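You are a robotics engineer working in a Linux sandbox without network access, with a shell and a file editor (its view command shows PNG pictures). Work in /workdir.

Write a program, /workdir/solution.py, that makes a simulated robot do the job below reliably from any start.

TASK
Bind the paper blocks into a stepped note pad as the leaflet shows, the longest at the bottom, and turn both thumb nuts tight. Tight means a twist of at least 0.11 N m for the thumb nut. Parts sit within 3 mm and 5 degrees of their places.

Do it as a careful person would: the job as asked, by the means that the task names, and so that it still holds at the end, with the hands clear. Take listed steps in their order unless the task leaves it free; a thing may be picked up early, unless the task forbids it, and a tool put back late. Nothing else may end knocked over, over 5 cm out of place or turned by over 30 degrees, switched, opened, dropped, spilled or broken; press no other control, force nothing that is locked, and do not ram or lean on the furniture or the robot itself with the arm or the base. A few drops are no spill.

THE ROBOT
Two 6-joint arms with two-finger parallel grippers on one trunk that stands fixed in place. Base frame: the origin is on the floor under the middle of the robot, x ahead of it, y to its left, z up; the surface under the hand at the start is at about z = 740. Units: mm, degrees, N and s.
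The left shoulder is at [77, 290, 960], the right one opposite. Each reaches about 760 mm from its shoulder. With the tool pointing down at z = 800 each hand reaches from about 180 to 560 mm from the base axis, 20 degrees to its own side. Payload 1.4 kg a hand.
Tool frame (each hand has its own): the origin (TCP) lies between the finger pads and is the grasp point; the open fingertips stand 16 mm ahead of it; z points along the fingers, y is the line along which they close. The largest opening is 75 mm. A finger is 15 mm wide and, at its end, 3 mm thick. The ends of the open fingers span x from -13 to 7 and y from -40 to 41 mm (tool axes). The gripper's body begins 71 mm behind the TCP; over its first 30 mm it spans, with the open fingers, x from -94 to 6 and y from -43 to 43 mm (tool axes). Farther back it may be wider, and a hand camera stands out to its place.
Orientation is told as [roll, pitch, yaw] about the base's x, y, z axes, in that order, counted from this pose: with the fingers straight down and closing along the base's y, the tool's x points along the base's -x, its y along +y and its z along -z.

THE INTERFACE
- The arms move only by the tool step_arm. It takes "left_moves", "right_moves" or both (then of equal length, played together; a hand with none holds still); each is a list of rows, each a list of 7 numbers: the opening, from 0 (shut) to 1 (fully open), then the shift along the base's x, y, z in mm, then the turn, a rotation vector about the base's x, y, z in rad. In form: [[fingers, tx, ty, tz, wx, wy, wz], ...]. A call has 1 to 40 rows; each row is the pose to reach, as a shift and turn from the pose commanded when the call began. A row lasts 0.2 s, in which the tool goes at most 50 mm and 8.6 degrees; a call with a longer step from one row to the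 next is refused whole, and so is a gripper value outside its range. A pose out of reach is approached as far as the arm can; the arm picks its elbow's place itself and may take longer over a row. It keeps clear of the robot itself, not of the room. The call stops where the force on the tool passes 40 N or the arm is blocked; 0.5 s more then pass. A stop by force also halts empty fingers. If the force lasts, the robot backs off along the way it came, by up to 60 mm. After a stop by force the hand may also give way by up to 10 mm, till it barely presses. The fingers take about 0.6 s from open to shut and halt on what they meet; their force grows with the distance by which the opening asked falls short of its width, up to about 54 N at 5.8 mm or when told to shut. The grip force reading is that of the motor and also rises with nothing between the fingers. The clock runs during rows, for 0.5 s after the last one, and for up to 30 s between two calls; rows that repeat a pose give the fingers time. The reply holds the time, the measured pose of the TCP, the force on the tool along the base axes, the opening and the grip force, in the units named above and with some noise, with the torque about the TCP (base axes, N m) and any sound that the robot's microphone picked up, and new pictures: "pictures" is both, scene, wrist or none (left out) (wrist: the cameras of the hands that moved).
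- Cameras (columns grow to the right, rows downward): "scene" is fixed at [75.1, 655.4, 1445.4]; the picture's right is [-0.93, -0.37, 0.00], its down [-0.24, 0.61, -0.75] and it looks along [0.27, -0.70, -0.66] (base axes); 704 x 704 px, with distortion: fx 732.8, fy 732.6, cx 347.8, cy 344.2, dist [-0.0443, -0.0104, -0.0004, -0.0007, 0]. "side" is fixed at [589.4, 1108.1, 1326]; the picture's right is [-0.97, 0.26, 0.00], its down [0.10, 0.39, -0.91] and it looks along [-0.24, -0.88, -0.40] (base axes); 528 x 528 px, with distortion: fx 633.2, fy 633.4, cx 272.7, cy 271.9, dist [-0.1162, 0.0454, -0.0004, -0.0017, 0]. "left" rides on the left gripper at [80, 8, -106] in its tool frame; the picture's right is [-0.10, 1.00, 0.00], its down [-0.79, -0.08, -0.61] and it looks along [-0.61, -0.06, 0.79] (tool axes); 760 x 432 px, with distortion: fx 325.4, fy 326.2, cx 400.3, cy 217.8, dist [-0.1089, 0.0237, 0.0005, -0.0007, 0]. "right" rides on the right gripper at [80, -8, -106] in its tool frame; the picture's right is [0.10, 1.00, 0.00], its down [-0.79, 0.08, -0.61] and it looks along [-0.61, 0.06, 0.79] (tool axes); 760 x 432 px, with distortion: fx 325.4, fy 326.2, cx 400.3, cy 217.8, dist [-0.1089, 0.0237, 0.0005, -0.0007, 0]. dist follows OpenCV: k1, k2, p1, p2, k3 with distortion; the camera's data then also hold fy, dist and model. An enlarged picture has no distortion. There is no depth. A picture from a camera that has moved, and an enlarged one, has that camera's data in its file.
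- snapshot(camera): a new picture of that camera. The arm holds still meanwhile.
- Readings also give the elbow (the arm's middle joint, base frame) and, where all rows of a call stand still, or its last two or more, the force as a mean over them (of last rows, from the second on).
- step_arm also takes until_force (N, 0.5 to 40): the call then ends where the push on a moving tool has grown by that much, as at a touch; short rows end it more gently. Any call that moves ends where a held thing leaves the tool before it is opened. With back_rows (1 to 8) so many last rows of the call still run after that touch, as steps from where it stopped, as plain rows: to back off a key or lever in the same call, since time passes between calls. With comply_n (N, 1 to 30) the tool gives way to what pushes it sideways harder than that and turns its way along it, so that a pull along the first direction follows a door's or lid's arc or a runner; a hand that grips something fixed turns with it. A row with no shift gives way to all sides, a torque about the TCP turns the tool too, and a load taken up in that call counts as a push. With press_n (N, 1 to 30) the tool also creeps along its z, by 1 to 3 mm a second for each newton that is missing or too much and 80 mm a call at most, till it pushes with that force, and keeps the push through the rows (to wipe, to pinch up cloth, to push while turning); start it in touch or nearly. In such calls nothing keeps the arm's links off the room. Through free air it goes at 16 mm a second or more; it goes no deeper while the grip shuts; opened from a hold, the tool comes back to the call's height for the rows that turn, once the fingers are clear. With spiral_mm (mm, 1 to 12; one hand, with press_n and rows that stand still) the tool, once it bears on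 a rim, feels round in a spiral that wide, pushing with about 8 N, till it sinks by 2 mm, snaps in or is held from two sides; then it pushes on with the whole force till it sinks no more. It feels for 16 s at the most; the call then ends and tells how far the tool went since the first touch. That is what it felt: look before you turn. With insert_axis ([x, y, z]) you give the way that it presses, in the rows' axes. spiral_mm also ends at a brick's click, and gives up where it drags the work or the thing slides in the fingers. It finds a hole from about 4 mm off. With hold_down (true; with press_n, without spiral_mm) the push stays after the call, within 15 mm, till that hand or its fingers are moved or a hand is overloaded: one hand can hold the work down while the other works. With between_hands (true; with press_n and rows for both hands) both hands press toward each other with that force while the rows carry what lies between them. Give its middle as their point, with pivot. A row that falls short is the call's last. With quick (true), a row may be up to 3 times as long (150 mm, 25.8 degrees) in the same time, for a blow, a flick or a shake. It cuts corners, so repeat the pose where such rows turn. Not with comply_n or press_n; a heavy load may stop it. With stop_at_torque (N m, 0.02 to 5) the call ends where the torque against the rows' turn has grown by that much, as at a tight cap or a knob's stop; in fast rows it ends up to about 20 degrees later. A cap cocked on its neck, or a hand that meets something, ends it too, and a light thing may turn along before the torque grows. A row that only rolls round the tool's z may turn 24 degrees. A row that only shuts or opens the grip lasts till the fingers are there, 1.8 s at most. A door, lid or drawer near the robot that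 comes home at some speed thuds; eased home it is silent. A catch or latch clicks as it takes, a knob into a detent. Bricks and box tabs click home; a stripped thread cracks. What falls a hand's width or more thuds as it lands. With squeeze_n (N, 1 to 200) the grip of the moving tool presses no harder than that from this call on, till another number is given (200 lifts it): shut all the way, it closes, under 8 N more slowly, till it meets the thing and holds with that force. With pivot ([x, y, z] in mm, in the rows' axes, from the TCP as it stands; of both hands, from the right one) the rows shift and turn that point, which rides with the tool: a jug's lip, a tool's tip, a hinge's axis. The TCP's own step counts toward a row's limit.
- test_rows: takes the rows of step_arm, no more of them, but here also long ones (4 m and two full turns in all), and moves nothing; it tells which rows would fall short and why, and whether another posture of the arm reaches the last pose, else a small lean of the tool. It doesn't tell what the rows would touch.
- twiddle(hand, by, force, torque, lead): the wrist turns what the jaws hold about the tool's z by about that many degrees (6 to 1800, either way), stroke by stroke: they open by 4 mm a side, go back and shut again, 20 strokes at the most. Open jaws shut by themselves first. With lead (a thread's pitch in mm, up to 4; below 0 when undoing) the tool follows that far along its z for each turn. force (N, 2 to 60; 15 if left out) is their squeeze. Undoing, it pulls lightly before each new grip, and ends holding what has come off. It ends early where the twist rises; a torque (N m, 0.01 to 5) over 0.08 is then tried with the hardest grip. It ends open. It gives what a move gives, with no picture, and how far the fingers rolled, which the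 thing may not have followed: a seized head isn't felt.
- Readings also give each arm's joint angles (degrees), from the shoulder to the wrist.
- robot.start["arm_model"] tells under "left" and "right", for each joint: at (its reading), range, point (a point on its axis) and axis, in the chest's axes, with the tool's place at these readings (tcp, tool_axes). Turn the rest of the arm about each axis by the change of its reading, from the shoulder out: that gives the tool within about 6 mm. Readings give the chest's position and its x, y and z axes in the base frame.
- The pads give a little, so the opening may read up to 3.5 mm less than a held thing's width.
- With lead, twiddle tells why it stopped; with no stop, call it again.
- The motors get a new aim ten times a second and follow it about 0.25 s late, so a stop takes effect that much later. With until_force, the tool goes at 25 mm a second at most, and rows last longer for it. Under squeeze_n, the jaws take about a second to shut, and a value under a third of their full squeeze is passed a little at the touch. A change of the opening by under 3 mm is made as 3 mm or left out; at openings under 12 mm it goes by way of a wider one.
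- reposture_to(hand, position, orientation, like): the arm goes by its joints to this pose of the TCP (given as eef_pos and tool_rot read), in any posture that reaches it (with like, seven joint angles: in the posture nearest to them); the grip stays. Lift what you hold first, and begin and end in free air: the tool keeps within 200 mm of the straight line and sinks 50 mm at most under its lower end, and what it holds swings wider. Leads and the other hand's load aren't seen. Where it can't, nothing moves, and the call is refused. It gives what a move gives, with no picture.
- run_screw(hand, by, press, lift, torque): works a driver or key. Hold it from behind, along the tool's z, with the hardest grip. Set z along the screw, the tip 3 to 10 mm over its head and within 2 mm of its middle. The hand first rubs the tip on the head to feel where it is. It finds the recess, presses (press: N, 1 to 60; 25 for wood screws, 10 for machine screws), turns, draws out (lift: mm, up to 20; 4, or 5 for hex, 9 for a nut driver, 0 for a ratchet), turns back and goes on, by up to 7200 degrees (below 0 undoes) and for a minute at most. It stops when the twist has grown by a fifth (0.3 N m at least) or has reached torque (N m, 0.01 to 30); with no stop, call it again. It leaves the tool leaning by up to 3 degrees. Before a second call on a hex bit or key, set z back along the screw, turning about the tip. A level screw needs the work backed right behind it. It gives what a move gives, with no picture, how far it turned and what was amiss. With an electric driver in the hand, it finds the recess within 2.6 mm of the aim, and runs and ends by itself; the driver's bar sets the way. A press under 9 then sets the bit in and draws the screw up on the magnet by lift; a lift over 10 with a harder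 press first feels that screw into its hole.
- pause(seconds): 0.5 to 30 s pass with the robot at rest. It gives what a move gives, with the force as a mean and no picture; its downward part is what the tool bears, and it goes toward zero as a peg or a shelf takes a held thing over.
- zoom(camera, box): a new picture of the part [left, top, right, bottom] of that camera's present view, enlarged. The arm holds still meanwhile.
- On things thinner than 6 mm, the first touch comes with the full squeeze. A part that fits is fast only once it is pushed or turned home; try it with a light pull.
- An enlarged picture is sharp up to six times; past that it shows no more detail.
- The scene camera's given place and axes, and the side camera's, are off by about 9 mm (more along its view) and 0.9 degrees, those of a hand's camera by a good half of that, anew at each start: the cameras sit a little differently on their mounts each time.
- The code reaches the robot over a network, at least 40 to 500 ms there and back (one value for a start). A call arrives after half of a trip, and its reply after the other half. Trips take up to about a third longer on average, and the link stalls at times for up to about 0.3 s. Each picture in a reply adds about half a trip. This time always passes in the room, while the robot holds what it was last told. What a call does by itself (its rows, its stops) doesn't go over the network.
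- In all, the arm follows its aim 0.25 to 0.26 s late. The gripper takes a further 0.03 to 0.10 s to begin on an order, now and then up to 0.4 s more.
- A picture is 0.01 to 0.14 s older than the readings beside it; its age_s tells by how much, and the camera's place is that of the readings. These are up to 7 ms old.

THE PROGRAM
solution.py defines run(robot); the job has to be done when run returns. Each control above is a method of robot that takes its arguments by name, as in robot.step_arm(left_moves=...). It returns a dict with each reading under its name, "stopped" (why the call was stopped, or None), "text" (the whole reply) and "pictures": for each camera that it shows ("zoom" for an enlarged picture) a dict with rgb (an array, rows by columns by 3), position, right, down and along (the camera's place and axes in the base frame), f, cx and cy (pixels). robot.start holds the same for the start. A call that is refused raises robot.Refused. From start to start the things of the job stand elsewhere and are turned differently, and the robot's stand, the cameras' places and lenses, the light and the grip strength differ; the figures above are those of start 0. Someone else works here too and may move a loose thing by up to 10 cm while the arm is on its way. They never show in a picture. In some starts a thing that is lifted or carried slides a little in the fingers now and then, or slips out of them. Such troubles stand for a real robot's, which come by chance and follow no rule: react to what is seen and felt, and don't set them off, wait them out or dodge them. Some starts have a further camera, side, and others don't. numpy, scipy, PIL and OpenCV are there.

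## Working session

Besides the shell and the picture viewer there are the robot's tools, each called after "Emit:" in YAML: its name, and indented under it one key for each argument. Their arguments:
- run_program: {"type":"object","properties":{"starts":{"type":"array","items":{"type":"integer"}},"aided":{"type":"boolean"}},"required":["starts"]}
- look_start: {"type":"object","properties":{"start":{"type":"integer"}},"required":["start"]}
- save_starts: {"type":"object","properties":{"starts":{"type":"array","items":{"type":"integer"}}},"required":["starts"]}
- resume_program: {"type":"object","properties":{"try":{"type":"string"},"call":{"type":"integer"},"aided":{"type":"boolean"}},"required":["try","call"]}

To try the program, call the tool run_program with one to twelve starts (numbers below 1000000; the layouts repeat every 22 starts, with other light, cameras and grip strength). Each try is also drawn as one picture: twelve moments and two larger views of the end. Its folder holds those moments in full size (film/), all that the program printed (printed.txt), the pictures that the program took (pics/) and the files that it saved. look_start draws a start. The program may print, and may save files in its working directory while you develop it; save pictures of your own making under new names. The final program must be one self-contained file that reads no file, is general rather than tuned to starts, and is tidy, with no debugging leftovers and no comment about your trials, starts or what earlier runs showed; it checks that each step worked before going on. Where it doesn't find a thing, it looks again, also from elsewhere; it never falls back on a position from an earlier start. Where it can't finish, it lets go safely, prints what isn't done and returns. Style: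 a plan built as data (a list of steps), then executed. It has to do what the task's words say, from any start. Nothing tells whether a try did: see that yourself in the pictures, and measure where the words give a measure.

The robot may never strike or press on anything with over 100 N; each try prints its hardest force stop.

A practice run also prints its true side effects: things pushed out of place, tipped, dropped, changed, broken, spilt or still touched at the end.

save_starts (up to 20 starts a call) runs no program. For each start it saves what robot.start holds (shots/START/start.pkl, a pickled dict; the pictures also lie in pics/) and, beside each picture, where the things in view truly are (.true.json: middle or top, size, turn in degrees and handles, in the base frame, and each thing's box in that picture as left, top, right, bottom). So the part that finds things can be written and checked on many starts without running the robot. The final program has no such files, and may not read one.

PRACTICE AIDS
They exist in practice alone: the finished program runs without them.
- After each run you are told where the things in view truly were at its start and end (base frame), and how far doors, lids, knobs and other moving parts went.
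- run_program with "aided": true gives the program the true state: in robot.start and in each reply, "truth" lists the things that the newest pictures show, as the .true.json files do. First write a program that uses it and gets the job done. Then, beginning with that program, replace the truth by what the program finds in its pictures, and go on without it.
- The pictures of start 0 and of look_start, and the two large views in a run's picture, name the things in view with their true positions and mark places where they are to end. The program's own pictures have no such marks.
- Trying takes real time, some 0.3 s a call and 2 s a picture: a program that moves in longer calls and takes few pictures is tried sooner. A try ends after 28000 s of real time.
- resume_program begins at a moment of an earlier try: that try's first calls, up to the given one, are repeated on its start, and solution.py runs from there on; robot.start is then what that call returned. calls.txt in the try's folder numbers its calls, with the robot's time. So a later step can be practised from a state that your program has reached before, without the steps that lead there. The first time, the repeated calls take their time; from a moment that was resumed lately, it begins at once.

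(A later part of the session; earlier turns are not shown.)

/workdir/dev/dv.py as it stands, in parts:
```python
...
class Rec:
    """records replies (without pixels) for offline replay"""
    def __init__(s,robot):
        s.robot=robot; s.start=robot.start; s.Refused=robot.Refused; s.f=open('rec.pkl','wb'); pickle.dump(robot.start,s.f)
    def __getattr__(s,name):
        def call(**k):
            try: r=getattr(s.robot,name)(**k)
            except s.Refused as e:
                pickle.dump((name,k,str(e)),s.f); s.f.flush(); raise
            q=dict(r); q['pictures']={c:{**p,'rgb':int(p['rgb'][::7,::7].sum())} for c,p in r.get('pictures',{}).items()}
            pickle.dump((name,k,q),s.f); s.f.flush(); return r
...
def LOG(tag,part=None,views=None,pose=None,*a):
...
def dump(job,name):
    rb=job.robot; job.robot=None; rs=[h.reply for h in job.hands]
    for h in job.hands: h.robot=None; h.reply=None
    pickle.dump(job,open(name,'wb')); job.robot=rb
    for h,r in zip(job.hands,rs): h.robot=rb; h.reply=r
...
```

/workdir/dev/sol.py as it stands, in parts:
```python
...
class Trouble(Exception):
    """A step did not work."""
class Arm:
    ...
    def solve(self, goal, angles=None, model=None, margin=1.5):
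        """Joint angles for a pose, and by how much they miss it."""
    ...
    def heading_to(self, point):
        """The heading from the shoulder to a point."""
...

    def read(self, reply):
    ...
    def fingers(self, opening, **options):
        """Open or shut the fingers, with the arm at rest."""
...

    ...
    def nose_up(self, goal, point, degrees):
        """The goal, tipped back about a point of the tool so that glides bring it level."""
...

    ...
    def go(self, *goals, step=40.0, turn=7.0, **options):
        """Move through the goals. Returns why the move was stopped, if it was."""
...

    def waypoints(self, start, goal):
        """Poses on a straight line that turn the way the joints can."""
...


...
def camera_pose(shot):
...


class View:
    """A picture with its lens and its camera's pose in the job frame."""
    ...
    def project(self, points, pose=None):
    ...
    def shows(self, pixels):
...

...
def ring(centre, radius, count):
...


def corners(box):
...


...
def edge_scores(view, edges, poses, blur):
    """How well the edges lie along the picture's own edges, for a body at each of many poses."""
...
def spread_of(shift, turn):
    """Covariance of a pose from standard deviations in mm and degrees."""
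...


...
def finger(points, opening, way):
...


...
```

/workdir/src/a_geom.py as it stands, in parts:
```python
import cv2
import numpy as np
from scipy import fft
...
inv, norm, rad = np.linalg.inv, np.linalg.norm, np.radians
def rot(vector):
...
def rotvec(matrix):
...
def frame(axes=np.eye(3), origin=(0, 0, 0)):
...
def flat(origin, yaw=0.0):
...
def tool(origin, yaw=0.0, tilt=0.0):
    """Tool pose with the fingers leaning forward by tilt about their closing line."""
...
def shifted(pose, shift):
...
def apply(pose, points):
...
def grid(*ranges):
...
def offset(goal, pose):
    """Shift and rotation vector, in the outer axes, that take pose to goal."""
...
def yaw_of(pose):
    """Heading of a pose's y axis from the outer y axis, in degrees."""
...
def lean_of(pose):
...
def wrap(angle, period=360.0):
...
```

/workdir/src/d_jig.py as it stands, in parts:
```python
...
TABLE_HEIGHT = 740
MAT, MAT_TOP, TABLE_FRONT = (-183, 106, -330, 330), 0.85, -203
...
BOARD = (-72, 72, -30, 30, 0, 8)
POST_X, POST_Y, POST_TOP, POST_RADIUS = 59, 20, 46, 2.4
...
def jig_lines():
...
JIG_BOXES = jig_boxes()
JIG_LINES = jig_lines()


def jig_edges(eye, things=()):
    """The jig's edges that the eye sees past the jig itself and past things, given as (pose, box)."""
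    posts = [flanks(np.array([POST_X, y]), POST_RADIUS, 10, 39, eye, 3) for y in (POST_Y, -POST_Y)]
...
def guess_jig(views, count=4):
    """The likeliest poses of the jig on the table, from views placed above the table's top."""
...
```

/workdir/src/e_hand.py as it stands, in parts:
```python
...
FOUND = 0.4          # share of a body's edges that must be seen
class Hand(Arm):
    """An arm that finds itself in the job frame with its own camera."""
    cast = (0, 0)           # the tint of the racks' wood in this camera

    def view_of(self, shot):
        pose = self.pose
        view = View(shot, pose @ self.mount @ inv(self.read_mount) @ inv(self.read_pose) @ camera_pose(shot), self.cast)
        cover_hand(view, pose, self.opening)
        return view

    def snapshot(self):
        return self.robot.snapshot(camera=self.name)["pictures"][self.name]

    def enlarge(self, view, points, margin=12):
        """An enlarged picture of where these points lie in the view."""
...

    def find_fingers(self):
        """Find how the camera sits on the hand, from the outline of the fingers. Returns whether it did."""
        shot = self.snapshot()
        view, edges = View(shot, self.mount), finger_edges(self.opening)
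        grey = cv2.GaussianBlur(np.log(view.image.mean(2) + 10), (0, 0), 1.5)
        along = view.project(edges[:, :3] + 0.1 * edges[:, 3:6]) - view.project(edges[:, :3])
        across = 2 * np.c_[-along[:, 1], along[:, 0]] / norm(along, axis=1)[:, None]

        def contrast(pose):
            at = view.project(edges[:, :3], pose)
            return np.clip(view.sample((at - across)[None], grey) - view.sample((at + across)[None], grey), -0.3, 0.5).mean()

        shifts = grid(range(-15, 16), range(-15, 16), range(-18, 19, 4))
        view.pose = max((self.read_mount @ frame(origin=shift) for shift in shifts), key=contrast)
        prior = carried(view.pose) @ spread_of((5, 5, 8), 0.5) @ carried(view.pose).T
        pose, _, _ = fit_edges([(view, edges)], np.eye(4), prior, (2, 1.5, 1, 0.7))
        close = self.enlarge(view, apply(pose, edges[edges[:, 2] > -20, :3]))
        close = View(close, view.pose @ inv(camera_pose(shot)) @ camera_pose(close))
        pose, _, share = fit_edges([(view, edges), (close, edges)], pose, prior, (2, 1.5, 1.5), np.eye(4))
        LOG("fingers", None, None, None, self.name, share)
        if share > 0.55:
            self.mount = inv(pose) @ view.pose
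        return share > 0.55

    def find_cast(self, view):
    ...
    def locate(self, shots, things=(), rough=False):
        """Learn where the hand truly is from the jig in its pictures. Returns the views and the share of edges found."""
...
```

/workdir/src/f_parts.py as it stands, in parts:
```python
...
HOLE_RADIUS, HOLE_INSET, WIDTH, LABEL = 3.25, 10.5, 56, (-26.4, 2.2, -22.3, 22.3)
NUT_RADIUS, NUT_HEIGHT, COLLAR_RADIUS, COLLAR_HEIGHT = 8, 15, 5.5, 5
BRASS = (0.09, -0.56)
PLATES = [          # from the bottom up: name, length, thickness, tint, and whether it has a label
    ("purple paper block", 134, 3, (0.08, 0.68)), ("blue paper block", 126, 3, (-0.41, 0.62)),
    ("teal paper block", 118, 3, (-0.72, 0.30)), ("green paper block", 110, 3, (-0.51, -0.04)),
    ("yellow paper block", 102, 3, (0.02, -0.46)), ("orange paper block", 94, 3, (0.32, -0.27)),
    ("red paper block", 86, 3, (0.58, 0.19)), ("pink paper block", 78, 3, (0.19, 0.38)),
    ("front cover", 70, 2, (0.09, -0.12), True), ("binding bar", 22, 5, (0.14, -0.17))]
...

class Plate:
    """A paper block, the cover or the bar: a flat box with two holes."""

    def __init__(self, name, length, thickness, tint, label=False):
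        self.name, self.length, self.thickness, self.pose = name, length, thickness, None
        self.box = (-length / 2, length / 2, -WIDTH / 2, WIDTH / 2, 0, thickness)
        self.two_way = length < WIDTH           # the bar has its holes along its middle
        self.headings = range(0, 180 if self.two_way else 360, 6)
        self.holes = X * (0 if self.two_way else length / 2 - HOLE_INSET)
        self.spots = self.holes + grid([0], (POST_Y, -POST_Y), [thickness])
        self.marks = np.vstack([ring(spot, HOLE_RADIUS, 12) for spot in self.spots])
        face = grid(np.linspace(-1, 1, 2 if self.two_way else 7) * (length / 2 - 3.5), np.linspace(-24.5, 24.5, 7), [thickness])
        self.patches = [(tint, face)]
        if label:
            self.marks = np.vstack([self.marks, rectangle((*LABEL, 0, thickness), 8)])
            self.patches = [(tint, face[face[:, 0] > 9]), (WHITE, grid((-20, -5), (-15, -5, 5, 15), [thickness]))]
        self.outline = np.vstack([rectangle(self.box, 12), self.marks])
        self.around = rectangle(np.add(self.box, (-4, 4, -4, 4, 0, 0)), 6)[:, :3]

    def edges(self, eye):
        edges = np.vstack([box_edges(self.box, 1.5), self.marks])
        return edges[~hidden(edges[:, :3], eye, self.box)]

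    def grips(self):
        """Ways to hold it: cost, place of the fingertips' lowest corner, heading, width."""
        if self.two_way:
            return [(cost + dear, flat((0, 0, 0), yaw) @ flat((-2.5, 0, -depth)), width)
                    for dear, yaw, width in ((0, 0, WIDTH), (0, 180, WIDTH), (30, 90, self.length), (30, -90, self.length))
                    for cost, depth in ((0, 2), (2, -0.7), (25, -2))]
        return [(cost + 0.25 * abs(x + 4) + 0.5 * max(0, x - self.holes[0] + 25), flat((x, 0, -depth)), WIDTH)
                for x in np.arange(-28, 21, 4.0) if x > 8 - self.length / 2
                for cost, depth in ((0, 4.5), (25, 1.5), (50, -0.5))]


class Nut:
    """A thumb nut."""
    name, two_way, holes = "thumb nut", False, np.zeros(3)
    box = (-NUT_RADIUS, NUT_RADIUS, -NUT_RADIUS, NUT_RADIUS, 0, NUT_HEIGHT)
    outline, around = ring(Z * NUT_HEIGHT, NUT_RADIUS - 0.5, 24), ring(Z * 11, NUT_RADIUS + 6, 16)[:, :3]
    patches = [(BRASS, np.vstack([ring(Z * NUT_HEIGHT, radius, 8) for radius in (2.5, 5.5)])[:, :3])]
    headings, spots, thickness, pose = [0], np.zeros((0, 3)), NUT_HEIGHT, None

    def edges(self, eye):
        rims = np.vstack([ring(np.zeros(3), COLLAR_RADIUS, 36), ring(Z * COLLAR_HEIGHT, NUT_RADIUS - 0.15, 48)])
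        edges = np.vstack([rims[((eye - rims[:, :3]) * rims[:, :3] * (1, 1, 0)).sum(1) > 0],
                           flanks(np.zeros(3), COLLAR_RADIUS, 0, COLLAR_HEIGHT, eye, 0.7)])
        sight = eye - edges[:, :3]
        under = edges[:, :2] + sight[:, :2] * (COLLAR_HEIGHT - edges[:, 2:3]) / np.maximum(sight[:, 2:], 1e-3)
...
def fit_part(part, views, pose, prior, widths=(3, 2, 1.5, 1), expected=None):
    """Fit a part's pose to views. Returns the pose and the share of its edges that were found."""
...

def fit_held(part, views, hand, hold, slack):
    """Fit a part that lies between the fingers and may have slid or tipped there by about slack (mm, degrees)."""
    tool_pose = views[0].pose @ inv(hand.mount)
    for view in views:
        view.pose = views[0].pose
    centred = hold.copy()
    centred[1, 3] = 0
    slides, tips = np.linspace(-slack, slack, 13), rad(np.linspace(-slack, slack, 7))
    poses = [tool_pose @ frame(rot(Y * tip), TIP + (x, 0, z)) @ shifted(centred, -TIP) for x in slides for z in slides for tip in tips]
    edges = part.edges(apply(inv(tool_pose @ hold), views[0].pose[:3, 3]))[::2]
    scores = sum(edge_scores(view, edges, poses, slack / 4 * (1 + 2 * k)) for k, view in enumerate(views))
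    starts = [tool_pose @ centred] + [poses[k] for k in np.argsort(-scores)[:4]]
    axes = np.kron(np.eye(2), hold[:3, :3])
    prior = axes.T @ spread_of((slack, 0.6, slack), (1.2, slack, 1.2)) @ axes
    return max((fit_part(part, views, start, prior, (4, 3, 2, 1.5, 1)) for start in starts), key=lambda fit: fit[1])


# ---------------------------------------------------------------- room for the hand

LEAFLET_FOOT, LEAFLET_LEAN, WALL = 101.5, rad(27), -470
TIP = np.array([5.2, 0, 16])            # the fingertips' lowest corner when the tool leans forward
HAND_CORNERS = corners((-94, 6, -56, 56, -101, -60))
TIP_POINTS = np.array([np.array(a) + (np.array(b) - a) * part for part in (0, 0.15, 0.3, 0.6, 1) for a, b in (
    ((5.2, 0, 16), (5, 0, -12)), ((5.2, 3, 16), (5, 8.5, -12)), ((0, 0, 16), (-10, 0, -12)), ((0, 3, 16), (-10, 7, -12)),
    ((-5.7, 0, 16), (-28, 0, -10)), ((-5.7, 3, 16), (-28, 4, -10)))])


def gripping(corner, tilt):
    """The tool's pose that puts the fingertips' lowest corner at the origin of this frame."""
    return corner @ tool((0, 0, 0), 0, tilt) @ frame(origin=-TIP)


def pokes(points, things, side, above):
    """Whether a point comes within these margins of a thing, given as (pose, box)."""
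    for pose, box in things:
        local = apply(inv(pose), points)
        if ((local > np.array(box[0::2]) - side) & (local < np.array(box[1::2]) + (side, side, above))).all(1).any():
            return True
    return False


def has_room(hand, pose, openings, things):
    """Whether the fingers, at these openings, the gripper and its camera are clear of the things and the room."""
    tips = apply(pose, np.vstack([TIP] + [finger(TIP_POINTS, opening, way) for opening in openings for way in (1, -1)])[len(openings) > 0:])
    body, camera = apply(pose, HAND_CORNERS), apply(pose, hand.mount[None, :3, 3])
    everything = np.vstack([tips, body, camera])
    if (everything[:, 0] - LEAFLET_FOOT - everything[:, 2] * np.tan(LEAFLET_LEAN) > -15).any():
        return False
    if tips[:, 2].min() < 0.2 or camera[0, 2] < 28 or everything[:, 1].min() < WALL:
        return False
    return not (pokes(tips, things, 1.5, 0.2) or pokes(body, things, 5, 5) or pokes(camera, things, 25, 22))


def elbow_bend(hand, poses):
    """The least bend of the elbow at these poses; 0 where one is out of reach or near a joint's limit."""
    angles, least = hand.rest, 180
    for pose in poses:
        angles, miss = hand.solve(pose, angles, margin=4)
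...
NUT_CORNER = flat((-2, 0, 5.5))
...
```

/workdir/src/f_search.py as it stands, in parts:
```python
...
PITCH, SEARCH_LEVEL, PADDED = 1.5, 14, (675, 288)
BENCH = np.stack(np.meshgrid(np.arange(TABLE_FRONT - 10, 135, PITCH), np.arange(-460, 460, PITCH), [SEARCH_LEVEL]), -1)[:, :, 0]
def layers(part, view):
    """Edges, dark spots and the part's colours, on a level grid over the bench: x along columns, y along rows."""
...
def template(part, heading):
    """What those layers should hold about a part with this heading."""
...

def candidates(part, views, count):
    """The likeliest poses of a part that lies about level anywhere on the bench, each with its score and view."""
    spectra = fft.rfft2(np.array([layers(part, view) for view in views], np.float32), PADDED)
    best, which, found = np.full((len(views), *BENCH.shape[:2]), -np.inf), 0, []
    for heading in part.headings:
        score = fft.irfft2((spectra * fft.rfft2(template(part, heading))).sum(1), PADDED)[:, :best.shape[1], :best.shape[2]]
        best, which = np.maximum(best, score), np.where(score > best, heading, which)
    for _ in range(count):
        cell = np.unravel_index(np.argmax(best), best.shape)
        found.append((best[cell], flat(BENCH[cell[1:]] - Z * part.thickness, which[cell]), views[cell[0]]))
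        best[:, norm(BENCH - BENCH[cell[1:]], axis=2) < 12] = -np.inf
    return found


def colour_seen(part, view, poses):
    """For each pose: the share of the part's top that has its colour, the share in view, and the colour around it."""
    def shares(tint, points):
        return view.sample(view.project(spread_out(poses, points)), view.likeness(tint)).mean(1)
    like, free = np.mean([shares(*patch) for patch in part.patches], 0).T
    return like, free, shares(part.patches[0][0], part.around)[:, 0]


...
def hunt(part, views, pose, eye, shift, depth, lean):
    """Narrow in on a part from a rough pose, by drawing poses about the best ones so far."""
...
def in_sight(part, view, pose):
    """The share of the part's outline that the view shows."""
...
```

View /workdir/pics/z.png

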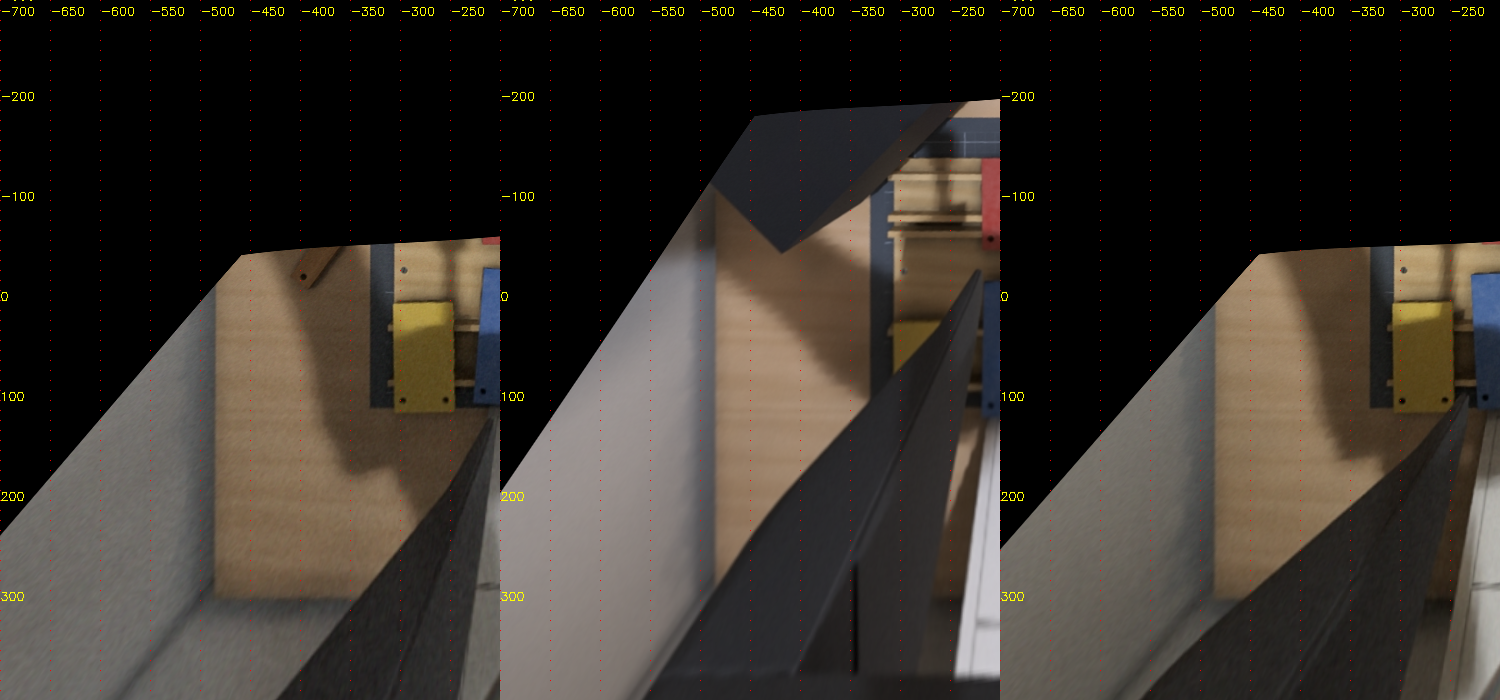

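```bash
cd /workdir; python3 - <<'E'
def sub(f,a,b):
    s=open(f).read(); assert a in s,(f,a); open(f,'w').write(s.replace(a,b))
s=open('src/f_parts.py').read()
i=s.index('\n\n# ---------------------------------------------------------------- room for the hand')
room=s[i:]; s=s[:i]
i=s.index('    def grips(self):'); j=s.index('    def edges(self, eye):\n        rims = np.vstack([ring(np.zeros(3), COLLAR')
s=s[:i]+'''    def grips(self):
        """Ways to hold it: cost, frame of the fingertips' lowest corner, width held, and turns that leave it alike."""
        if self.two_way:
            return [(cost + dear, flat((0, 0, 0), yaw) @ flat((x, 0, -depth)), width, (0, 180))
                    for dear, yaw, width, x in ((0, 0, WIDTH, -2.5), (0, 180, WIDTH, -2.5), (30, 90, self.length, -3),
                                                (30, -90, self.length, -3))
                    for cost, depth in ((0, 2), (2, -0.7), (25, -2))]
        return [(cost + 0.25 * abs(x + 4) + 0.5 * max(0, x - self.holes[0] + 25), flat((x, 0, -depth)), WIDTH, (0,))
                for x in np.arange(-28, 21, 4.0) if x > 6 - self.length / 2
                for cost, depth in ((0, 4.5), (25, 1.5), (50, -0.6))]


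class Nut(Part):
    """A thumb nut."""
    name, thickness, squeeze, lean = "thumb nut", NUT_HEIGHT, 25, 0.1
    box, holes, spots, headings = (-NUT_RADIUS, NUT_RADIUS, -NUT_RADIUS, NUT_RADIUS, 0, NUT_HEIGHT), np.zeros(3), np.zeros((0, 3)), [0]
    outline = marks = ring(Z * NUT_HEIGHT, NUT_RADIUS - 0.7, 24)
    around = ring(Z * 11, NUT_RADIUS + 6, 16)[:, :3]
    patches = [(BRASS, np.vstack([ring(Z * NUT_HEIGHT, radius, 8) for radius in (2.5, 5.5)])[:, :3])]

    def grips(self):
        return [(abs(yaw) / 15, flat((0, 0, 0), yaw) @ NUT_CORNER, 2 * NUT_RADIUS, (-yaw,)) for yaw in range(-120, 121, 15)]

'''+s[j:]
s=s.replace('''class Plate:
    """A paper block, the cover or the bar: a flat box with two holes."""
''','''class Part:
    pose = None             # where it was last seen
    mounted = False         # whether it is on the posts
    two_way = False         # whether it looks the same when turned half round


class Plate(Part):
    """A paper block, the cover or the bar: a flat box with two holes."""
    squeeze, lean = 10, 10
''').replace("self.name, self.length, self.thickness, self.pose = name, length, thickness, None","self.name, self.length, self.thickness = name, length, thickness")
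s=s.replace("BRASS = (0.09, -0.56)","BRASS, NUT_CORNER = (0.09, -0.56), flat((-2, 0, 5.5))")
s=s.replace("def fit_held(part, views, hand, hold, slack):","def fit_held(part, views, tool_pose, hold, slack):").replace('''    tool_pose = views[0].pose @ inv(hand.mount)
    for view in views:
        view.pose = views[0].pose
''','')
open('src/f_parts.py','w').write(s)
open('src/g_room.py','w').write('''

# ---------------------------------------------------------------- room for the hand

LEAFLET_FOOT, LEAFLET_LEAN, WALL = 101.5, rad(27), -488
TIP = np.array([5.2, 0, 16])            # the fingertips' lowest corner when the tool leans forward
HAND_CORNERS = corners((-94, 6, -56, 56, -101, -60))
TIP_POINTS = np.array([np.array(a) + (np.array(b) - a) * part for part in (0, 0.1, 0.2, 0.35, 0.55, 0.75, 1) for a, b in (
    ((5.2, 0, 16), (5, 0, -12)), ((5.2, 3, 16), (5, 8.5, -12)), ((0, 0, 16), (-10, 0, -12)), ((0, 3, 16), (-10, 7, -12)),
    ((-5.7, 0, 16), (-28, 0, -10)), ((-5.7, 3, 16), (-28, 4, -10)))])
TILTS = range(12, 49, 3)
LEAST_BEND = 24


def gripping(corner, tilt):
    """The tool's pose that puts the fingertips' lowest corner at the origin of this frame."""
    return corner @ tool((0, 0, 0), 0, tilt) @ frame(origin=-TIP)


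def open_for(width):
    return min(width + 12, 75)


def pokes(points, things, side, above):
    """Whether a point comes within these margins of a thing, given as (pose, box)."""
    for pose, box in things:
        local = (points - pose[:3, 3]) @ pose[:3, :3]
        if ((local > np.subtract(box[0::2], side)) & (local < np.add(box[1::2], (side, side, above)))).all(1).any():
            return True
    return False


def has_room(hand, pose, openings, things, margin=1.5):
    """Whether the fingers, at these openings, the gripper and its camera are clear of the things and the room."""
    tips = apply(pose, np.vstack([finger(TIP_POINTS, opening, way) for opening in openings for way in (1, -1)]))
    body, camera = apply(pose, HAND_CORNERS), apply(pose, hand.mount[None, :3, 3])
    everything = np.vstack([tips, body, camera + (15, -20, 0)])
    if (everything[:, 0] - LEAFLET_FOOT - everything[:, 2] * np.tan(LEAFLET_LEAN) > -15).any():
        return False
    if tips[:, 2].min() < margin - 1.3 or camera[0, 2] < 28 or everything[:, 1].min() < WALL:
        return False
    return not (pokes(tips, things, margin, margin - 1.3) or pokes(body, things, 5, 5) or pokes(camera, things, 25, 22))


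def can_close(hand, pose, width, things, margin=1.5):
    """Whether the hand can come down to this pose and close on this width."""
    openings = np.linspace(width, open_for(width), 3)
    return all(has_room(hand, shifted(pose, Z * lift), openings, things, margin) for lift in (0, 8))


def elbow_bend(hand, poses):
    """The least bend of the elbow at these poses; 0 where one is out of reach or near a joint's limit."""
    angles, least = hand.rest, 180
    for pose in poses:
        angles, miss = hand.solve(pose, angles, margin=4)
        if miss > 0.5:
            return 0
        least = min(least, angles[2])
    return least


def choose_grip(hands, part, pose, targets, things):
    """The best way to take a part from a pose to the targets, or None.

    Returns the hand, the tool's pose in the part's frame, the width held and the turn to give the targets.
    """
    grips = part.grips()
    options = sorted((grip[0] + tilt + 3 * max(tilt - 36, 0), tilt, k) for k, grip in enumerate(grips) for tilt in TILTS)
    best, lowest = None, np.inf
    for cost, tilt, k in options:
        if cost >= lowest:
            break
        _, corner, width, turns = grips[k]
        grip = gripping(corner, tilt)
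        if not can_close(hands[0], pose @ grip, width, things):
            continue
        for hand in hands:
            taking = elbow_bend(hand, [pose @ grip, shifted(pose @ grip, Z * 45)])
            for turn in [flat((0, 0, 0), yaw) for yaw in turns if taking > LEAST_BEND]:
                goals = [target @ turn @ grip for target in targets]
                placing = elbow_bend(hand, goals) * has_room(hand, shifted(goals[0], Z * 5), [width], [])
                total = cost + max(60 - placing, 0) + 0.5 * max(50 - taking, 0) + 2 * (hand.way * pose[1, 3] < 0)
                if placing > LEAST_BEND and total < lowest:
                    best, lowest = (hand, grip, width, turn), total
    return best


def lies_on(other, part):
    """Whether some of another part lies over this one or touches it."""
    points = apply(inv(part.pose) @ other.pose, underside(other, 0))
    return pokes(points[points[:, 2] > -2], [(np.eye(4), part.box)], 1, 40)


def free_places(part, others, near):
    """Poses in which a part would lie level and clear of the posts and the other parts, the nearest first."""
    spots, base = grid(np.arange(-160, 61, 10), np.arange(-280, 281, 20), [0]), underside(part, 0)
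    clear = grid(*(np.linspace(low - 16, high + 16, 16) for low, high in (part.box[:2], part.box[2:4])), [0])
    for spot in spots[np.argsort(norm(spots[:, :2] - near, axis=1))]:
        heights = floor_under(base + spot, FIXTURES)
        bearing = base[heights > heights.max() - 0.2, :2]
        if (bearing.min(0) < -6).all() and (bearing.max(0) > 6).all() and not floor_under(clear + spot, others + PAD).any():
            yield flat(spot + Z * heights.max())
''')
sub('src/d_jig.py','''JIG_LINES = jig_lines()
''','''JIG_LINES = jig_lines()
POSTS = [(np.eye(4), (POST_X - 3, POST_X + 3, y - 3, y + 3, 0, POST_TOP)) for y in (POST_Y, -POST_Y)]
FIXTURES = [(np.eye(4), box) for box in JIG_BOXES + [(*MAT, 0, MAT_TOP)]] + POSTS
PAD = [(np.eye(4), (-84, 84, -42, 42, 0, POST_TOP))]
''')
sub('src/e_hand.py','''    def find_fingers(self):''','''    def close_up(self, view, points, margin=12):
        """An enlarged view of these points, from where the hand still stands."""
        close = self.view_of(self.enlarge(view, points, margin))
        close.pose = view.pose
        return close

    def find_fingers(self):''')
sub('src/e_hand.py','''            for view in views:
                view.pose = inv(seen) @ view.pose
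''','''            for view in views:
                view.pose = inv(seen) @ pose @ self.mount
''')
sub('src/e_hand.py','''    cast = (0, 0)           # the tint of the racks' wood in this camera
''','''    cast = (0, 0)           # the tint of the racks' wood in this camera
    part = hold = width = None          # what it holds, that part's pose in the tool's frame, and how wide it is
''')
s=open('src/f_search.py').read()
s+='''

def underside(part, inset):
    """Points over a part's underside."""
    if isinstance(part, Nut):
        return ring(np.zeros(3), NUT_RADIUS - 3 * inset, 12)[:, :3]
    return grid(*(np.linspace(low + inset, high - inset, int((high - low) / 3)) for low, high in (part.box[:2], part.box[2:4])), [0])


def floor_under(points, things, slack=np.inf):
    """The height of the highest thing at each point that is no more than slack above it."""
    heights = np.zeros(len(points))
    for pose, box in things:
        local = (points - pose[:3, 3]) @ pose[:3, :3]
        top = points[:, 2] + (box[5] - local[:, 2]) / pose[2, 2]
        inside = ((local[:, :2] > box[0:4:2]) & (local[:, :2] < box[1:4:2])).all(1) & (top < points[:, 2] + slack)
        heights = np.maximum(heights, top * inside)
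    return heights


def measure(part, views, pose, things):
    """Fit a part that rests on the things. Returns its pose and the share of its edges that were found."""
    pose, share = fit_part(part, views, pose, spread_of(3, (part.lean / 3, part.lean / 3, 3)), (4, 3, 2, 1.5, 1))
    level = lean_of(pose) < 3
    if level:
        pose = flat(pose[:3, 3], yaw_of(pose))
    base, sight = apply(pose, underside(part, 1.5)), views[0].pose[:3, 3] - pose[:3, 3]
    gap = (base[:, 2] - floor_under(base, things, 6)).min()
    if gap < 8:
        lean = 0.2 if level else 1.5
        pose, share = fit_part(part, views, shifted(pose, -sight * gap / sight[2]), spread_of((2, 2, 0.1), (lean, lean, 2)))
    return pose, share


def evidence(part, views, pose):
    """How much of the part's colour, and how much of its holes or its rim, the views show at this pose."""
    like, free, _ = np.ravel(colour_seen(part, views[0], pose[None]))
    shown = views[-1].shows(views[-1].project(apply(pose, part.marks[:, :3])))
    marks = edge_scores(views[-1], part.marks[shown], pose[None], 1.5)[0] if shown.mean() > 0.3 else 0
    return like / max(free, 0.2), marks
'''
open('src/f_search.py','w').write(s)
import os
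os.rename('src/g_cell.py','src/h_cell.py'); os.rename('src/h_job.py','/tmp/h_job_old.py')
E
cat > src/h_cell.py <<'E'


# ---------------------------------------------------------------- moving about and looking

CLEAR_HEIGHT = 85           # a hand whose TCP is this high passes over the posts and all else
SURVEY_HEIGHT = 270
SURVEY = [(-130, -150), (30, -150), (30, 150), (-130, 150)]
MORE_SPOTS = [(-50, -210), (-50, -330), (-50, 0), (-50, 230), (-150, -280), (-150, 0), (-150, 280), (50, -290), (50, 0), (50, 290)]


def viewpoint(hand, spot, height, heading, tilt):
    """Tool pose whose camera, at this height, sees the spot clear of the fingers."""
    sight, pose = rot(Z * rad(heading)) @ (np.tan(rad(tilt + 19)), 0, -1), tool((0, 0, 0), heading, tilt)
    return shifted(pose, spot - sight * (height - spot[2]) - apply(pose, hand.mount[:3, 3]))


class Cell:
    """The two hands, the jig and the parts on it."""

    def __init__(self, robot):
        self.robot, self.busy = robot, None
        self.hands = [Hand(robot, name) for name in ("left", "right")]
        self.plates, self.nuts = [Plate(*row) for row in PLATES], [Nut(), Nut()]
        self.parts = self.plates + self.nuts

    def things(self, *but):
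        return [(part.pose, part.box) for part in self.parts if part not in but and part.pose is not None]

    def park(self, hand):
        self.busy = hand
        self.travel(hand, hand.to_job @ tool((250, 20 + 320 * hand.way, 970)))
        self.busy = None

    def travel(self, hand, goal, **options):
        """Go to a pose over the top of everything, with the other hand out of the way."""
        if self.busy not in (None, hand):
            self.park(self.busy)
        self.busy, pose = hand, hand.pose
        start, end = (shifted(p, Z * max(CLEAR_HEIGHT - p[2, 3], 0)) for p in (pose, goal))
        stops = [start] * (pose[2, 3] < CLEAR_HEIGHT) + hand.waypoints(start, end) + [end] * (goal[2, 3] < CLEAR_HEIGHT)
        hand.move(*stops, goal, **options)

    def viewpoints(self, spot, height, hands, turn=0):
        """The hands and poses from which a spot can be seen, the best first."""
        options = []
        for hand in hands:
            toward = hand.heading_to(spot)
            for heading in (0, toward / 2, toward):
                for tilt in (0, 12, 24, 36):
                    pose = viewpoint(hand, spot, height, heading + turn, tilt)
                    if pose[2, 3] > 70 and has_room(hand, pose, [75], []) and elbow_bend(hand, [pose]) > 45:
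                        options.append((tilt + 0.4 * abs(heading) + 0.3 * abs(toward) + 3 * (hand is not self.busy), hand, pose))
        return [option[1:] for option in sorted(options, key=lambda option: option[0])]

    def look(self, hand, rough=False):
        """A picture from where the hand is, placed in the job frame; None if the jig is not made out in it."""
        shot = hand.snapshot()
        for rough in (False, True)[rough:]:
            (view,), share = hand.locate([shot], self.things(), rough)
            if share > FOUND:
                return view
            LOG("look failed", None, [view], None, hand.name, rough, share)
        return None

    def calibrate(self, hand):
        """Let a hand find its fingers, against the light leaflet, and then the jig. Returns whether it did."""
        spots = sorted(SURVEY, key=lambda spot: spot[0] - hand.way * spot[1])
        for _, pose in [found for spot in spots for found in self.viewpoints(np.r_[spot, 0], SURVEY_HEIGHT, [hand])[:1]][:3]:
            self.travel(hand, tool(pose[:3, 3], yaw_of(pose), 36), grip=75)
            if hand.find_fingers():
                hand.move(pose)
                view = self.look(hand, rough=True)
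                if view:
                    hand.find_cast(view)
                    return True
        return False

    def find_jig(self):
        """Find the jig and keep the hands that can work on it."""
        hands, shots = {hand.name: hand for hand in self.hands}, self.robot.start["pictures"]
        for _ in range(2):
            for hand in hands.values():
                hand.to_job = flat((0, 0, -TABLE_HEIGHT))
            views = [hands[name].view_of(shot) if name in hands else View(shot, shifted(camera_pose(shot), -Z * TABLE_HEIGHT))
                     for name, shot in shots.items()]
            for jig in guess_jig(views):
                for hand in hands.values():
                    self.park(hand)
                    hand.to_job = inv(shifted(jig, Z * TABLE_HEIGHT))
                able = [hand for hand in hands.values() if self.calibrate(hand)]
                if able:
                    self.hands = able
                    return
            shots = {name: self.robot.snapshot(camera=name)["pictures"][name] for name in shots}
        raise Trouble("the binding jig is not to be seen")

    def identify(self, part, hand, view, pose, shift, depth, lean):
        """Look closely for a part about this pose, give or take so much, and note where it is. Returns whether it is there."""
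        pose = hunt(part, [view], pose, view.pose[:3, 3], shift, depth, lean)
        twin = any(type(other) is type(part) and other is not part and other.pose is not None
                   and norm((other.pose - pose)[:2, 3]) < 10 for other in self.nuts)
        if twin or lean_of(pose) > 50 or evidence(part, [view], pose)[0] < 0.45:
            return False
        views = [view, hand.close_up(view, apply(pose, corners(part.box)))]
        pose, share = measure(part, views, pose, FIXTURES + self.things(part))
        colour, marks = evidence(part, views, pose)
        found = share > 0.55 and colour > 0.45 and marks > 0.3
        LOG("identify", part, views, pose, found, "share", share, "col", colour, "marks", marks, pose[:3, 3], yaw_of(pose), lean_of(pose))
        if found:
            part.pose = pose
        return found

    def search(self, wanted, last_seen=None):
        """Look the bench over, from more and more sides, till the wanted parts are seen."""
        spots = [(spot, SURVEY_HEIGHT, 0) for spot in SURVEY] + [(spot, 230, 0) for spot in MORE_SPOTS]
        spots += [(spot, 230, turn) for turn in (35, -35) for spot in SURVEY + MORE_SPOTS]
        if last_seen is not None:
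            spots = [(last_seen[:2], SURVEY_HEIGHT, 0)] + sorted(spots, key=lambda s: norm(s[0] - last_seen[:2]) + 9 * abs(s[2]) - 3 * s[1])
        for part in wanted:
            part.pose = None
        for spot, height, turn in spots:
            for hand, pose in self.viewpoints(np.r_[spot, 0], height, self.hands, turn)[:1]:
                self.travel(hand, pose, grip=75)
                view = self.look(hand)
                for part in [part for part in wanted if view and part.pose is None]:
                    for score, guess in candidates(part, view, 4):
                        if score > 1.5 and in_sight(part, view, guess) > 0.7 and self.identify(part, hand, view, guess, 2, 8, part.lean):
                            break
            if all(part.pose is not None for part in wanted):
                return
        raise Trouble("not to be seen: " + ", ".join(part.name for part in wanted if part.pose is None))

    def find_parts(self):
        self.search([part for part in self.parts if part.pose is None])
E
cat > src/i_job.py <<'E'


# ---------------------------------------------------------------- the job

ASIDE = (-120, 0)           # where things are put that are in the way
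PITCH_PER_DEGREE, RUN_SQUEEZE, FIRM_SQUEEZE = 0.8 / 360, 15, 45


class Job(Cell):
    level = BOARD[5]        # the top of the stack

    def take(self, part, hand, grip, width):
        """Pick a part up with this hold on it. Returns whether it did; if not, where it lies is noted anew."""
        planned = part.pose
        self.travel(hand, shifted(planned @ grip, Z * 40), grip=open_for(width))
        view = self.look(hand)
        if not (view and self.identify(part, hand, view, planned, 2, 2, part.lean / 4)):
            self.search([part], planned[:3, 3])
            return False
        goal = part.pose @ grip
        if not can_close(hand, goal, width, FIXTURES + self.things(part), 0.7):
            return False
        hand.move(hand.nose_up(shifted(goal, Z * 16), TIP, 1.8))
        hand.glide(TIP, apply(goal, TIP) + Z * 6, step=1.2)
        for _ in range(3):
            hand.glide(TIP, apply(part.pose @ grip, TIP), step=1.2)
            view = self.look(hand) or hand.view_of(hand.snapshot())
            pose, share = fit_part(part, [view], part.pose, spread_of((1.5, 1.5, 0.3), (0.3, 0.3, 1.5)))
            miss = apply(inv(pose) @ view.pose @ inv(hand.mount), TIP) - apply(grip, TIP)
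            LOG("  down", part, [view], pose, share, miss, evidence(part, [view], pose)[0])
            if share < 0.45 or evidence(part, [view], pose)[0] < 0.4:
                self.search([part], planned[:3, 3])
                return False
            part.pose = pose
            if (abs(miss) < (3, 2.5, 1.2)).all():
                break
        hold = inv(hand.pose) @ part.pose
        hand.fingers(0, squeeze_n=part.squeeze)
        hand.part, hand.hold, hand.width, self.last_seen = part, hold, width, part.pose[:3, 3]
        hand.hold[1, 3], part.pose = 0, None
        LOG("grip", part, None, None, hand.name, hand.opening, 180 - lean_of(grip), apply(grip, TIP))
        if not hand.holds():
            hand.let_go()
            self.search([part], planned[:3, 3])
            return False
        hand.move(shifted(hand.pose, Z * 30))
        return True

    def fetch(self, part, targets, hands):
        """Get a part into a hand that can bring it to the targets. Returns the hand and the turn to give the targets."""
        for _ in range(7):
            if part.pose is None:
                self.search([part], self.last_seen)
            loose = [other for other in self.parts if other is not part and not other.mounted and other.pose is not None]
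            over = [other for other in loose if lies_on(other, part) and other.pose[2, 3] > part.pose[2, 3] - 8]
            way = None if over else choose_grip(hands, part, part.pose, targets, FIXTURES + self.things(part))
            if way is None:
                near = [other for other in loose if norm((other.pose - part.pose)[:2, 3]) < 110]
                self.clear_way(part, targets, hands, over + sorted(near, key=lambda other: other.box[1]), bool(over))
            elif self.take(part, *way[:3]):
                return way[0], way[3]
        raise Trouble(f"the {part.name} cannot be picked up")

    def clear_way(self, part, targets, hands, near, covered):
        """Move what hinders the taking of a part, or else that part to where it is easier to take."""
        for other in near:
            if covered or choose_grip(hands, part, part.pose, targets, FIXTURES + self.things(part, other)):
                if self.set_aside(other):
                    return
        if covered or not self.set_aside(part, lambda place: choose_grip(hands, part, place, targets, FIXTURES + self.things(part))):
            raise Trouble(f"there is no way to take the {part.name}")

    def set_aside(self, part, suits=lambda place: True):
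        """Move a part to a free place that suits. Returns whether there is one in reach."""
        places = islice(free_places(part, self.things(), ASIDE), 0, 40, 5)
        for place in places:
            if choose_grip(self.hands, part, part.pose, [place], FIXTURES + self.things(part)) and suits(place):
                LOG("aside", part, None, None, place[:3, 3])
                hand, turn = self.fetch(part, [place], self.hands)
                self.put_down(hand, place @ turn)
                return True
        return False

    def put_down(self, hand, place):
        """Lay what the hand holds down at this place."""
        part = hand.part
        self.travel(hand, shifted(place, Z * 20) @ inv(hand.hold))
        self.inspect(hand, strict=False)
        goal = place @ inv(hand.hold)
        tips = apply(goal, np.vstack([finger(TIP_POINTS[:6], opening, way) for opening in (hand.width, 70) for way in (1, -1)]))
        lift = max((floor_under(tips, FIXTURES) - tips[:, 2]).max() + 1, 0.3)
        hand.move(shifted(goal, Z * (lift + 6)))
        hand.glide(TIP, apply(goal, TIP) + Z * lift, step=1.2, dive=0.3, free=False)
        hand.let_go()
        part.pose = place

    def inspect(self, hand, strict=True):
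        """See where the hand is and how its part sits in it. Returns the part's pose."""
        part, shot, pose = hand.part, hand.snapshot(), hand.pose @ hand.hold
        close = hand.enlarge(hand.view_of(shot), apply(pose, corners((-30, 12, -30, 30, 0, 4)) + part.holes), 25)
        views, share = hand.locate([shot, close], self.things() + [(pose, part.box)])
        tool_pose, fits = views[0].pose @ inv(hand.mount), []
        for slack in (5, 14):
            fits.append(fit_held(part, views, tool_pose, hand.hold, slack))
            if fits[-1][1] > 0.7:
                break
        pose, seen = max(fits, key=lambda fit: fit[1])
        LOG("inspect", part, views, pose, share, seen, "slip", offset(inv(tool_pose @ hand.hold) @ pose, np.eye(4)),
            "at", np.r_[apply(pose, part.holes), rotvec(pose[:3, :3])])
        if seen > 0.55:
            hand.hold = inv(hand.pose) @ pose
        elif strict:
            raise Trouble(f"the {part.name} is not made out between the fingers")
        return pose

    def lower_onto_posts(self, hand, seat, depth):
        """Lower the held part, in line with its seat, till the posts' tips are this deep in its holes."""
        part = hand.part
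        spot = apply(seat, part.holes) * (1, 1, 0)

        def goal(height):
            return shifted(seat, Z * (height - seat[2, 3])) @ inv(hand.hold)

        def glide(height, **options):
            hand.glide(apply(hand.hold, part.holes), spot + Z * (POST_TOP + height), **options)

        self.travel(hand, goal(POST_TOP + 14))
        self.inspect(hand)
        for _ in range(6):
            if not has_room(hand, goal(POST_TOP), [hand.width], []):
                break
            hand.move(hand.nose_up(goal(POST_TOP + 13), apply(hand.hold, part.holes), 1.8))
            glide(7, step=1.2)
            self.inspect(hand)
            glide(2.5)
            glide(-depth - 3, free=False)
            off = apply(self.inspect(hand), part.holes) - spot
            if off[2] < POST_TOP - depth and norm(off[:2]) < 3:
                return
        raise Trouble(f"the {part.name} does not go onto the posts")

    def seated(self, part, seat, hand):
        """Look whether a plate lies on the stack with the posts through its holes."""
        view = self.look(hand) or hand.view_of(hand.snapshot())
        views = [view, hand.close_up(view, apply(seat, corners((-30, 12, -30, 30, 0, 4)) + part.holes), 25)]
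        pose, share = fit_part(part, views, seat, spread_of(1.5, 1.5), (4, 3, 2, 1.5, 1))
        off, colour = offset(pose, seat), evidence(part, views, pose)[0]
        LOG("seated", part, views, pose, share, colour, off)
        return share > 0.55 and colour > 0.4 and (abs(off) < (2.5, 3, 1.8, *rad((3, 3, 4)))).all()

    def view_pad(self):
        """Bring a hand to where it sees the posts."""
        for hand, pose in self.viewpoints(np.array([POST_X - 15, 0, self.level]), 190, self.hands)[:1]:
            self.travel(hand, pose, grip=75)
            return hand
        raise Trouble("no hand can look at the posts")

    def thread(self, part):
        """Put a plate over the posts and down on the stack."""
        seat = flat(np.array([POST_X, 0, self.level]) - part.holes)
        if part.pose is not None or not self.seated(part, seat, self.view_pad()):
            hand, turn = self.fetch(part, [seat, shifted(seat, Z * (POST_TOP + 12 - self.level))], self.hands)
            self.lower_onto_posts(hand, seat @ turn, 2.2)
            lift = max(1.5 - apply(inv(hand.hold), TIP)[2], 0.5)
            if self.level + lift < apply(hand.pose @ hand.hold, part.holes)[2] - 1.5:
                hand.move(shifted(seat @ turn, Z * lift) @ inv(hand.hold), step=3, free=False)
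            hand.let_go()
            if not self.seated(part, seat, hand):
                raise Trouble(f"the {part.name} does not lie flat on the stack")
        part.pose, part.mounted = seat, True
        self.level += part.thickness

    def stroke_plan(self, post):
        """The hand, its hold on a nut on this post, and the headings between which it can swing."""
        plans = []
        for hand in self.hands:
            middle = hand.heading_to(post)
            for tilt in range(24, 49, 3):
                grip = gripping(NUT_CORNER, tilt)
                for half in (55, 47, 40, 30, 20):
                    poses = [flat(post, middle + part * half) @ grip for part in (-1, 0, 1)]
                    if elbow_bend(hand, poses) > 45 and all(has_room(hand, pose, [28], FIXTURES[:-2]) for pose in poses):
                        plans.append((tilt + max(tilt - 39, 0) - half, hand, grip, (middle + half, middle - half)))
                        break
        if not plans:
            raise Trouble("no hand can turn the nut")
        return min(plans, key=lambda plan: plan[0])[1:]

    def nut_on_post(self, nut, post, hand):
        """Look for the nut on its post. Returns its height over the bar, or None."""
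        view = self.look(hand) or hand.view_of(hand.snapshot())
        views = [view, hand.close_up(view, post + corners((-12, 12, -12, 12, 0, 22)))]
        fits = [fit_part(nut, views, flat(post + Z * height), spread_of((0.7, 0.7, 2), 0.3)) for height in (0, 2, 4, 6)]
        pose, share = max(fits, key=lambda fit: fit[1])
        off, colour = pose[:3, 3] - post, evidence(nut, views, pose)[0]
        LOG("nut", nut, views, pose, share, colour, off)
        if share < 0.55 or colour < 0.4 or norm(off[:2]) > 3:
            return None
        nut.pose = pose
        return off[2]

    def start_nut(self, nut, side):
        """Set a nut on a post and give it its first turn."""
        post = np.array([POST_X, side * POST_Y, self.level])
        if nut.pose is not None or self.nut_on_post(nut, post, self.view_pad()) is None:
            hand, _, ends = self.stroke_plan(post)
            first, last = np.mean(ends) + 12, np.mean(ends) - 25
            hand, turn = self.fetch(nut, [flat(post, first), flat(post, last), flat(post + Z * 20, first)], [hand])
            hand.hold = hand.hold @ inv(turn)
            self.lower_onto_posts(hand, flat(post, first), 0.7)
            hand.swing(inv(hand.hold), post * (1, 1, 0) + Z * (POST_TOP - 3), last, free=False)
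            hand.let_go(30)
            if self.nut_on_post(nut, post, hand) is None:
                raise Trouble("the thumb nut does not stay on its post")
        nut.mounted = True

    def tighten(self, nut, side):
        """Turn a nut down its post, stroke by stroke, till it is tight."""
        post = np.array([POST_X, side * POST_Y, self.level])
        hand, grip, (first, last) = self.stroke_plan(post)
        self.travel(hand, flat(post + Z * 35, (first + last) / 2) @ grip, grip=28)
        height = self.nut_on_post(nut, post, hand)
        hand.move(flat(post + Z * (height + 8), (first + last) / 2) @ grip)
        hand.move(flat(post + Z * height, (first + last) / 2) @ grip)
        for stroke in range(45):
            centre = post + Z * height
            hand.swing(grip, centre, first)
            if stroke % 4 == 0:
                height = self.nut_on_post(nut, post, hand)
            firm = height < 0.7
            hand.fingers(0, squeeze_n=FIRM_SQUEEZE if firm else RUN_SQUEEZE)
            o = hand.opening
            stopped = hand.swing(grip, centre, last, free=False, stop_at_torque=0.2)
            LOG("stroke", None, None, None, stroke, height, firm, o, yaw_of(hand.pose) - last, hand.reply[hand.name + "_torque"][2],
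                apply(hand.pose @ inv(grip), np.zeros(3)) - centre, stopped)
            height = max(height - PITCH_PER_DEGREE * (first - last), 0)
            hand.fingers(27)
            self.extra = getattr(self, "extra", 0) + firm
            if self.extra > 6:
                break
        self.extra = 0
        hand.move(shifted(hand.pose, Z * 30))

    def recover(self):
        """After a mishap: lay down whatever is held, and rise."""
        for hand in self.hands:
            if hand.part and hand.holds():
                for place in islice(free_places(hand.part, self.things(), hand.pose[:2, 3] - (60, 0)), 40):
                    place = place @ flat((0, 0, 0), 0 if isinstance(hand.part, Plate) else yaw_of(hand.pose @ hand.hold))
                    if elbow_bend(hand, [place @ inv(hand.hold)]) > LEAST_BEND:
                        self.put_down(hand, place)
                        break
            if hand.part:
                self.last_seen = hand.pose[:3, 3]
                hand.let_go()

    def finish(self):
        for hand in self.hands:
            self.park(hand)


def run(robot):
    job = Job(robot)
    plan = [("find the jig", job.find_jig, ()), ("find the parts", job.find_parts, ())]
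    plan += [(f"put the {plate.name} on the posts", job.thread, (plate,)) for plate in job.plates]
    for nut, side, name in zip(job.nuts, (1, -1), ("left", "right")):
        plan += [(f"start the {name} thumb nut", job.start_nut, (nut, side)), (f"tighten the {name} thumb nut", job.tighten, (nut, side))]
    plan += [("take the hands clear", job.finish, ())]
    for index, (name, action, arguments) in enumerate(plan):
        STEP_HOOK(job, index, name)
        for _ in range(4):
            try:
                action(*arguments)
                break
            except (Trouble, robot.Refused) as trouble:
                print(f"could not {name}: {trouble}")
                job.recover()
        else:
            print("not done:", "; ".join(step[0] for step in plan[index:]))
            job.finish()
            return
    print("done")
E
python3 - <<'E'
def sub(f,a,b):
    s=open(f).read(); assert a in s,(f,a); open(f,'w').write(s.replace(a,b))
import os; os.chdir('/workdir')
sub('src/a_geom.py','import cv2\n','from itertools import islice\n\nimport cv2\n')
s=open('src/f_search.py').read()
i=s.index('def candidates'); j=s.index('def colour_seen')
s=s[:i]+'''def candidates(part, view, count):
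    """The likeliest poses of a part that lies about level anywhere in the view, each with its score."""
    spectra = fft.rfft2(layers(part, view).astype(np.float32), PADDED)
    best, which, found = np.full(BENCH.shape[:2], -np.inf), 0, []
    for heading in part.headings:
        score = fft.irfft2((spectra * fft.rfft2(template(part, heading))).sum(0), PADDED)[:best.shape[0], :best.shape[1]]
        best, which = np.maximum(best, score), np.where(score > best, heading, which)
    for _ in range(count):
        cell = np.unravel_index(np.argmax(best), best.shape)
        found.append((best[cell], flat(BENCH[cell] - Z * part.thickness, which[cell])))
        best[norm(BENCH - BENCH[cell], axis=2) < 12] = -np.inf
    return found


'''+s[j:]
s=s.replace('PITCH','GRAIN')
open('src/f_search.py','w').write(s)
sub('src/e_hand.py','''    def view_of(self, shot):''','''    def holds(self):
        return self.width - 4.5 < self.opening < self.width + 3

    def play(self, path, *arguments, **options):
        stopped = super().play(path, *arguments, **options)
        if stopped:
            LOG("stopped", None, None, None, stopped, self.opening, self.pose[:3, 3])
        if self.part and (not self.holds() or stopped and "left" in stopped):
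            raise Trouble(f"the {self.part.name} slipped out of the {self.name} hand")
        return stopped

    def move(self, *goals, **options):
        """Move through the goals, which nothing should stop."""
        stopped = self.go(*goals, **options)
        if stopped:
            raise Trouble(f"the {self.name} arm was stopped on its way: {stopped}")

    def let_go(self, rise=50):
        """Open the fingers and rise."""
        self.part = None
        self.fingers(open_for(self.width))
        self.move(shifted(self.pose, Z * rise))

    def swing(self, grip, centre, to, **options):
        """Swing the tool, at this pose in a nut's frame, about the nut's axis to a heading."""
        now = to + wrap(yaw_of(self.pose @ inv(grip)) - to)
        headings = np.linspace(now, to, int(abs(to - now) / 7.5) + 2)[1:]
        return self.go(*[flat(centre, heading) @ grip for heading in headings], turn=8.0, **options)

    def view_of(self, shot):''')
sub('src/e_hand.py',''' or stopped and "left" in stopped''','')
sub('src/i_job.py','''    level = BOARD[5]        # the top of the stack
''','''    level = BOARD[5]        # the top of the stack
    last_seen = None        # where the part in work was last known to be
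''')
s=open('dev/dv.py').read()
s+='''
class Stop(Exception): pass
HOOK=dict(stop=None)
def STEP_HOOK(job,index,name):
    LOG('== %d %s  call %d t %.0f'%(index,name,getattr(job.robot,'n',0),time.time()-T0)); dump(job,'job%02d.pkl'%index)
    if HOOK['stop']==index: raise Stop()
sol.STEP_HOOK=STEP_HOOK; T0=time.time()
def print_(*a): print(*a); LOG('!!',None,None,None,*a)
sol.print=print_
'''
s=s.replace("            try: r=getattr(s.robot,name)(**k)","            s.n+=1\n            try: r=getattr(s.robot,name)(**k)").replace("s.robot=robot; s.start=robot.start;","s.n=0; s.robot=robot; s.start=robot.start;")
open('dev/dv.py','w').write(s)
E
python3 dev/build.py; cat > solution.py <<'E'
import sys; sys.path.insert(0,'/workdir/dev')
from dv import *
def run(robot):
    HOOK['stop']=2
    try: sol.run(Rec(robot))
    except Stop: pass
E
python3 -c "import sys; sys.path.insert(0,'dev'); import dv"
```

```text
(no output)
```

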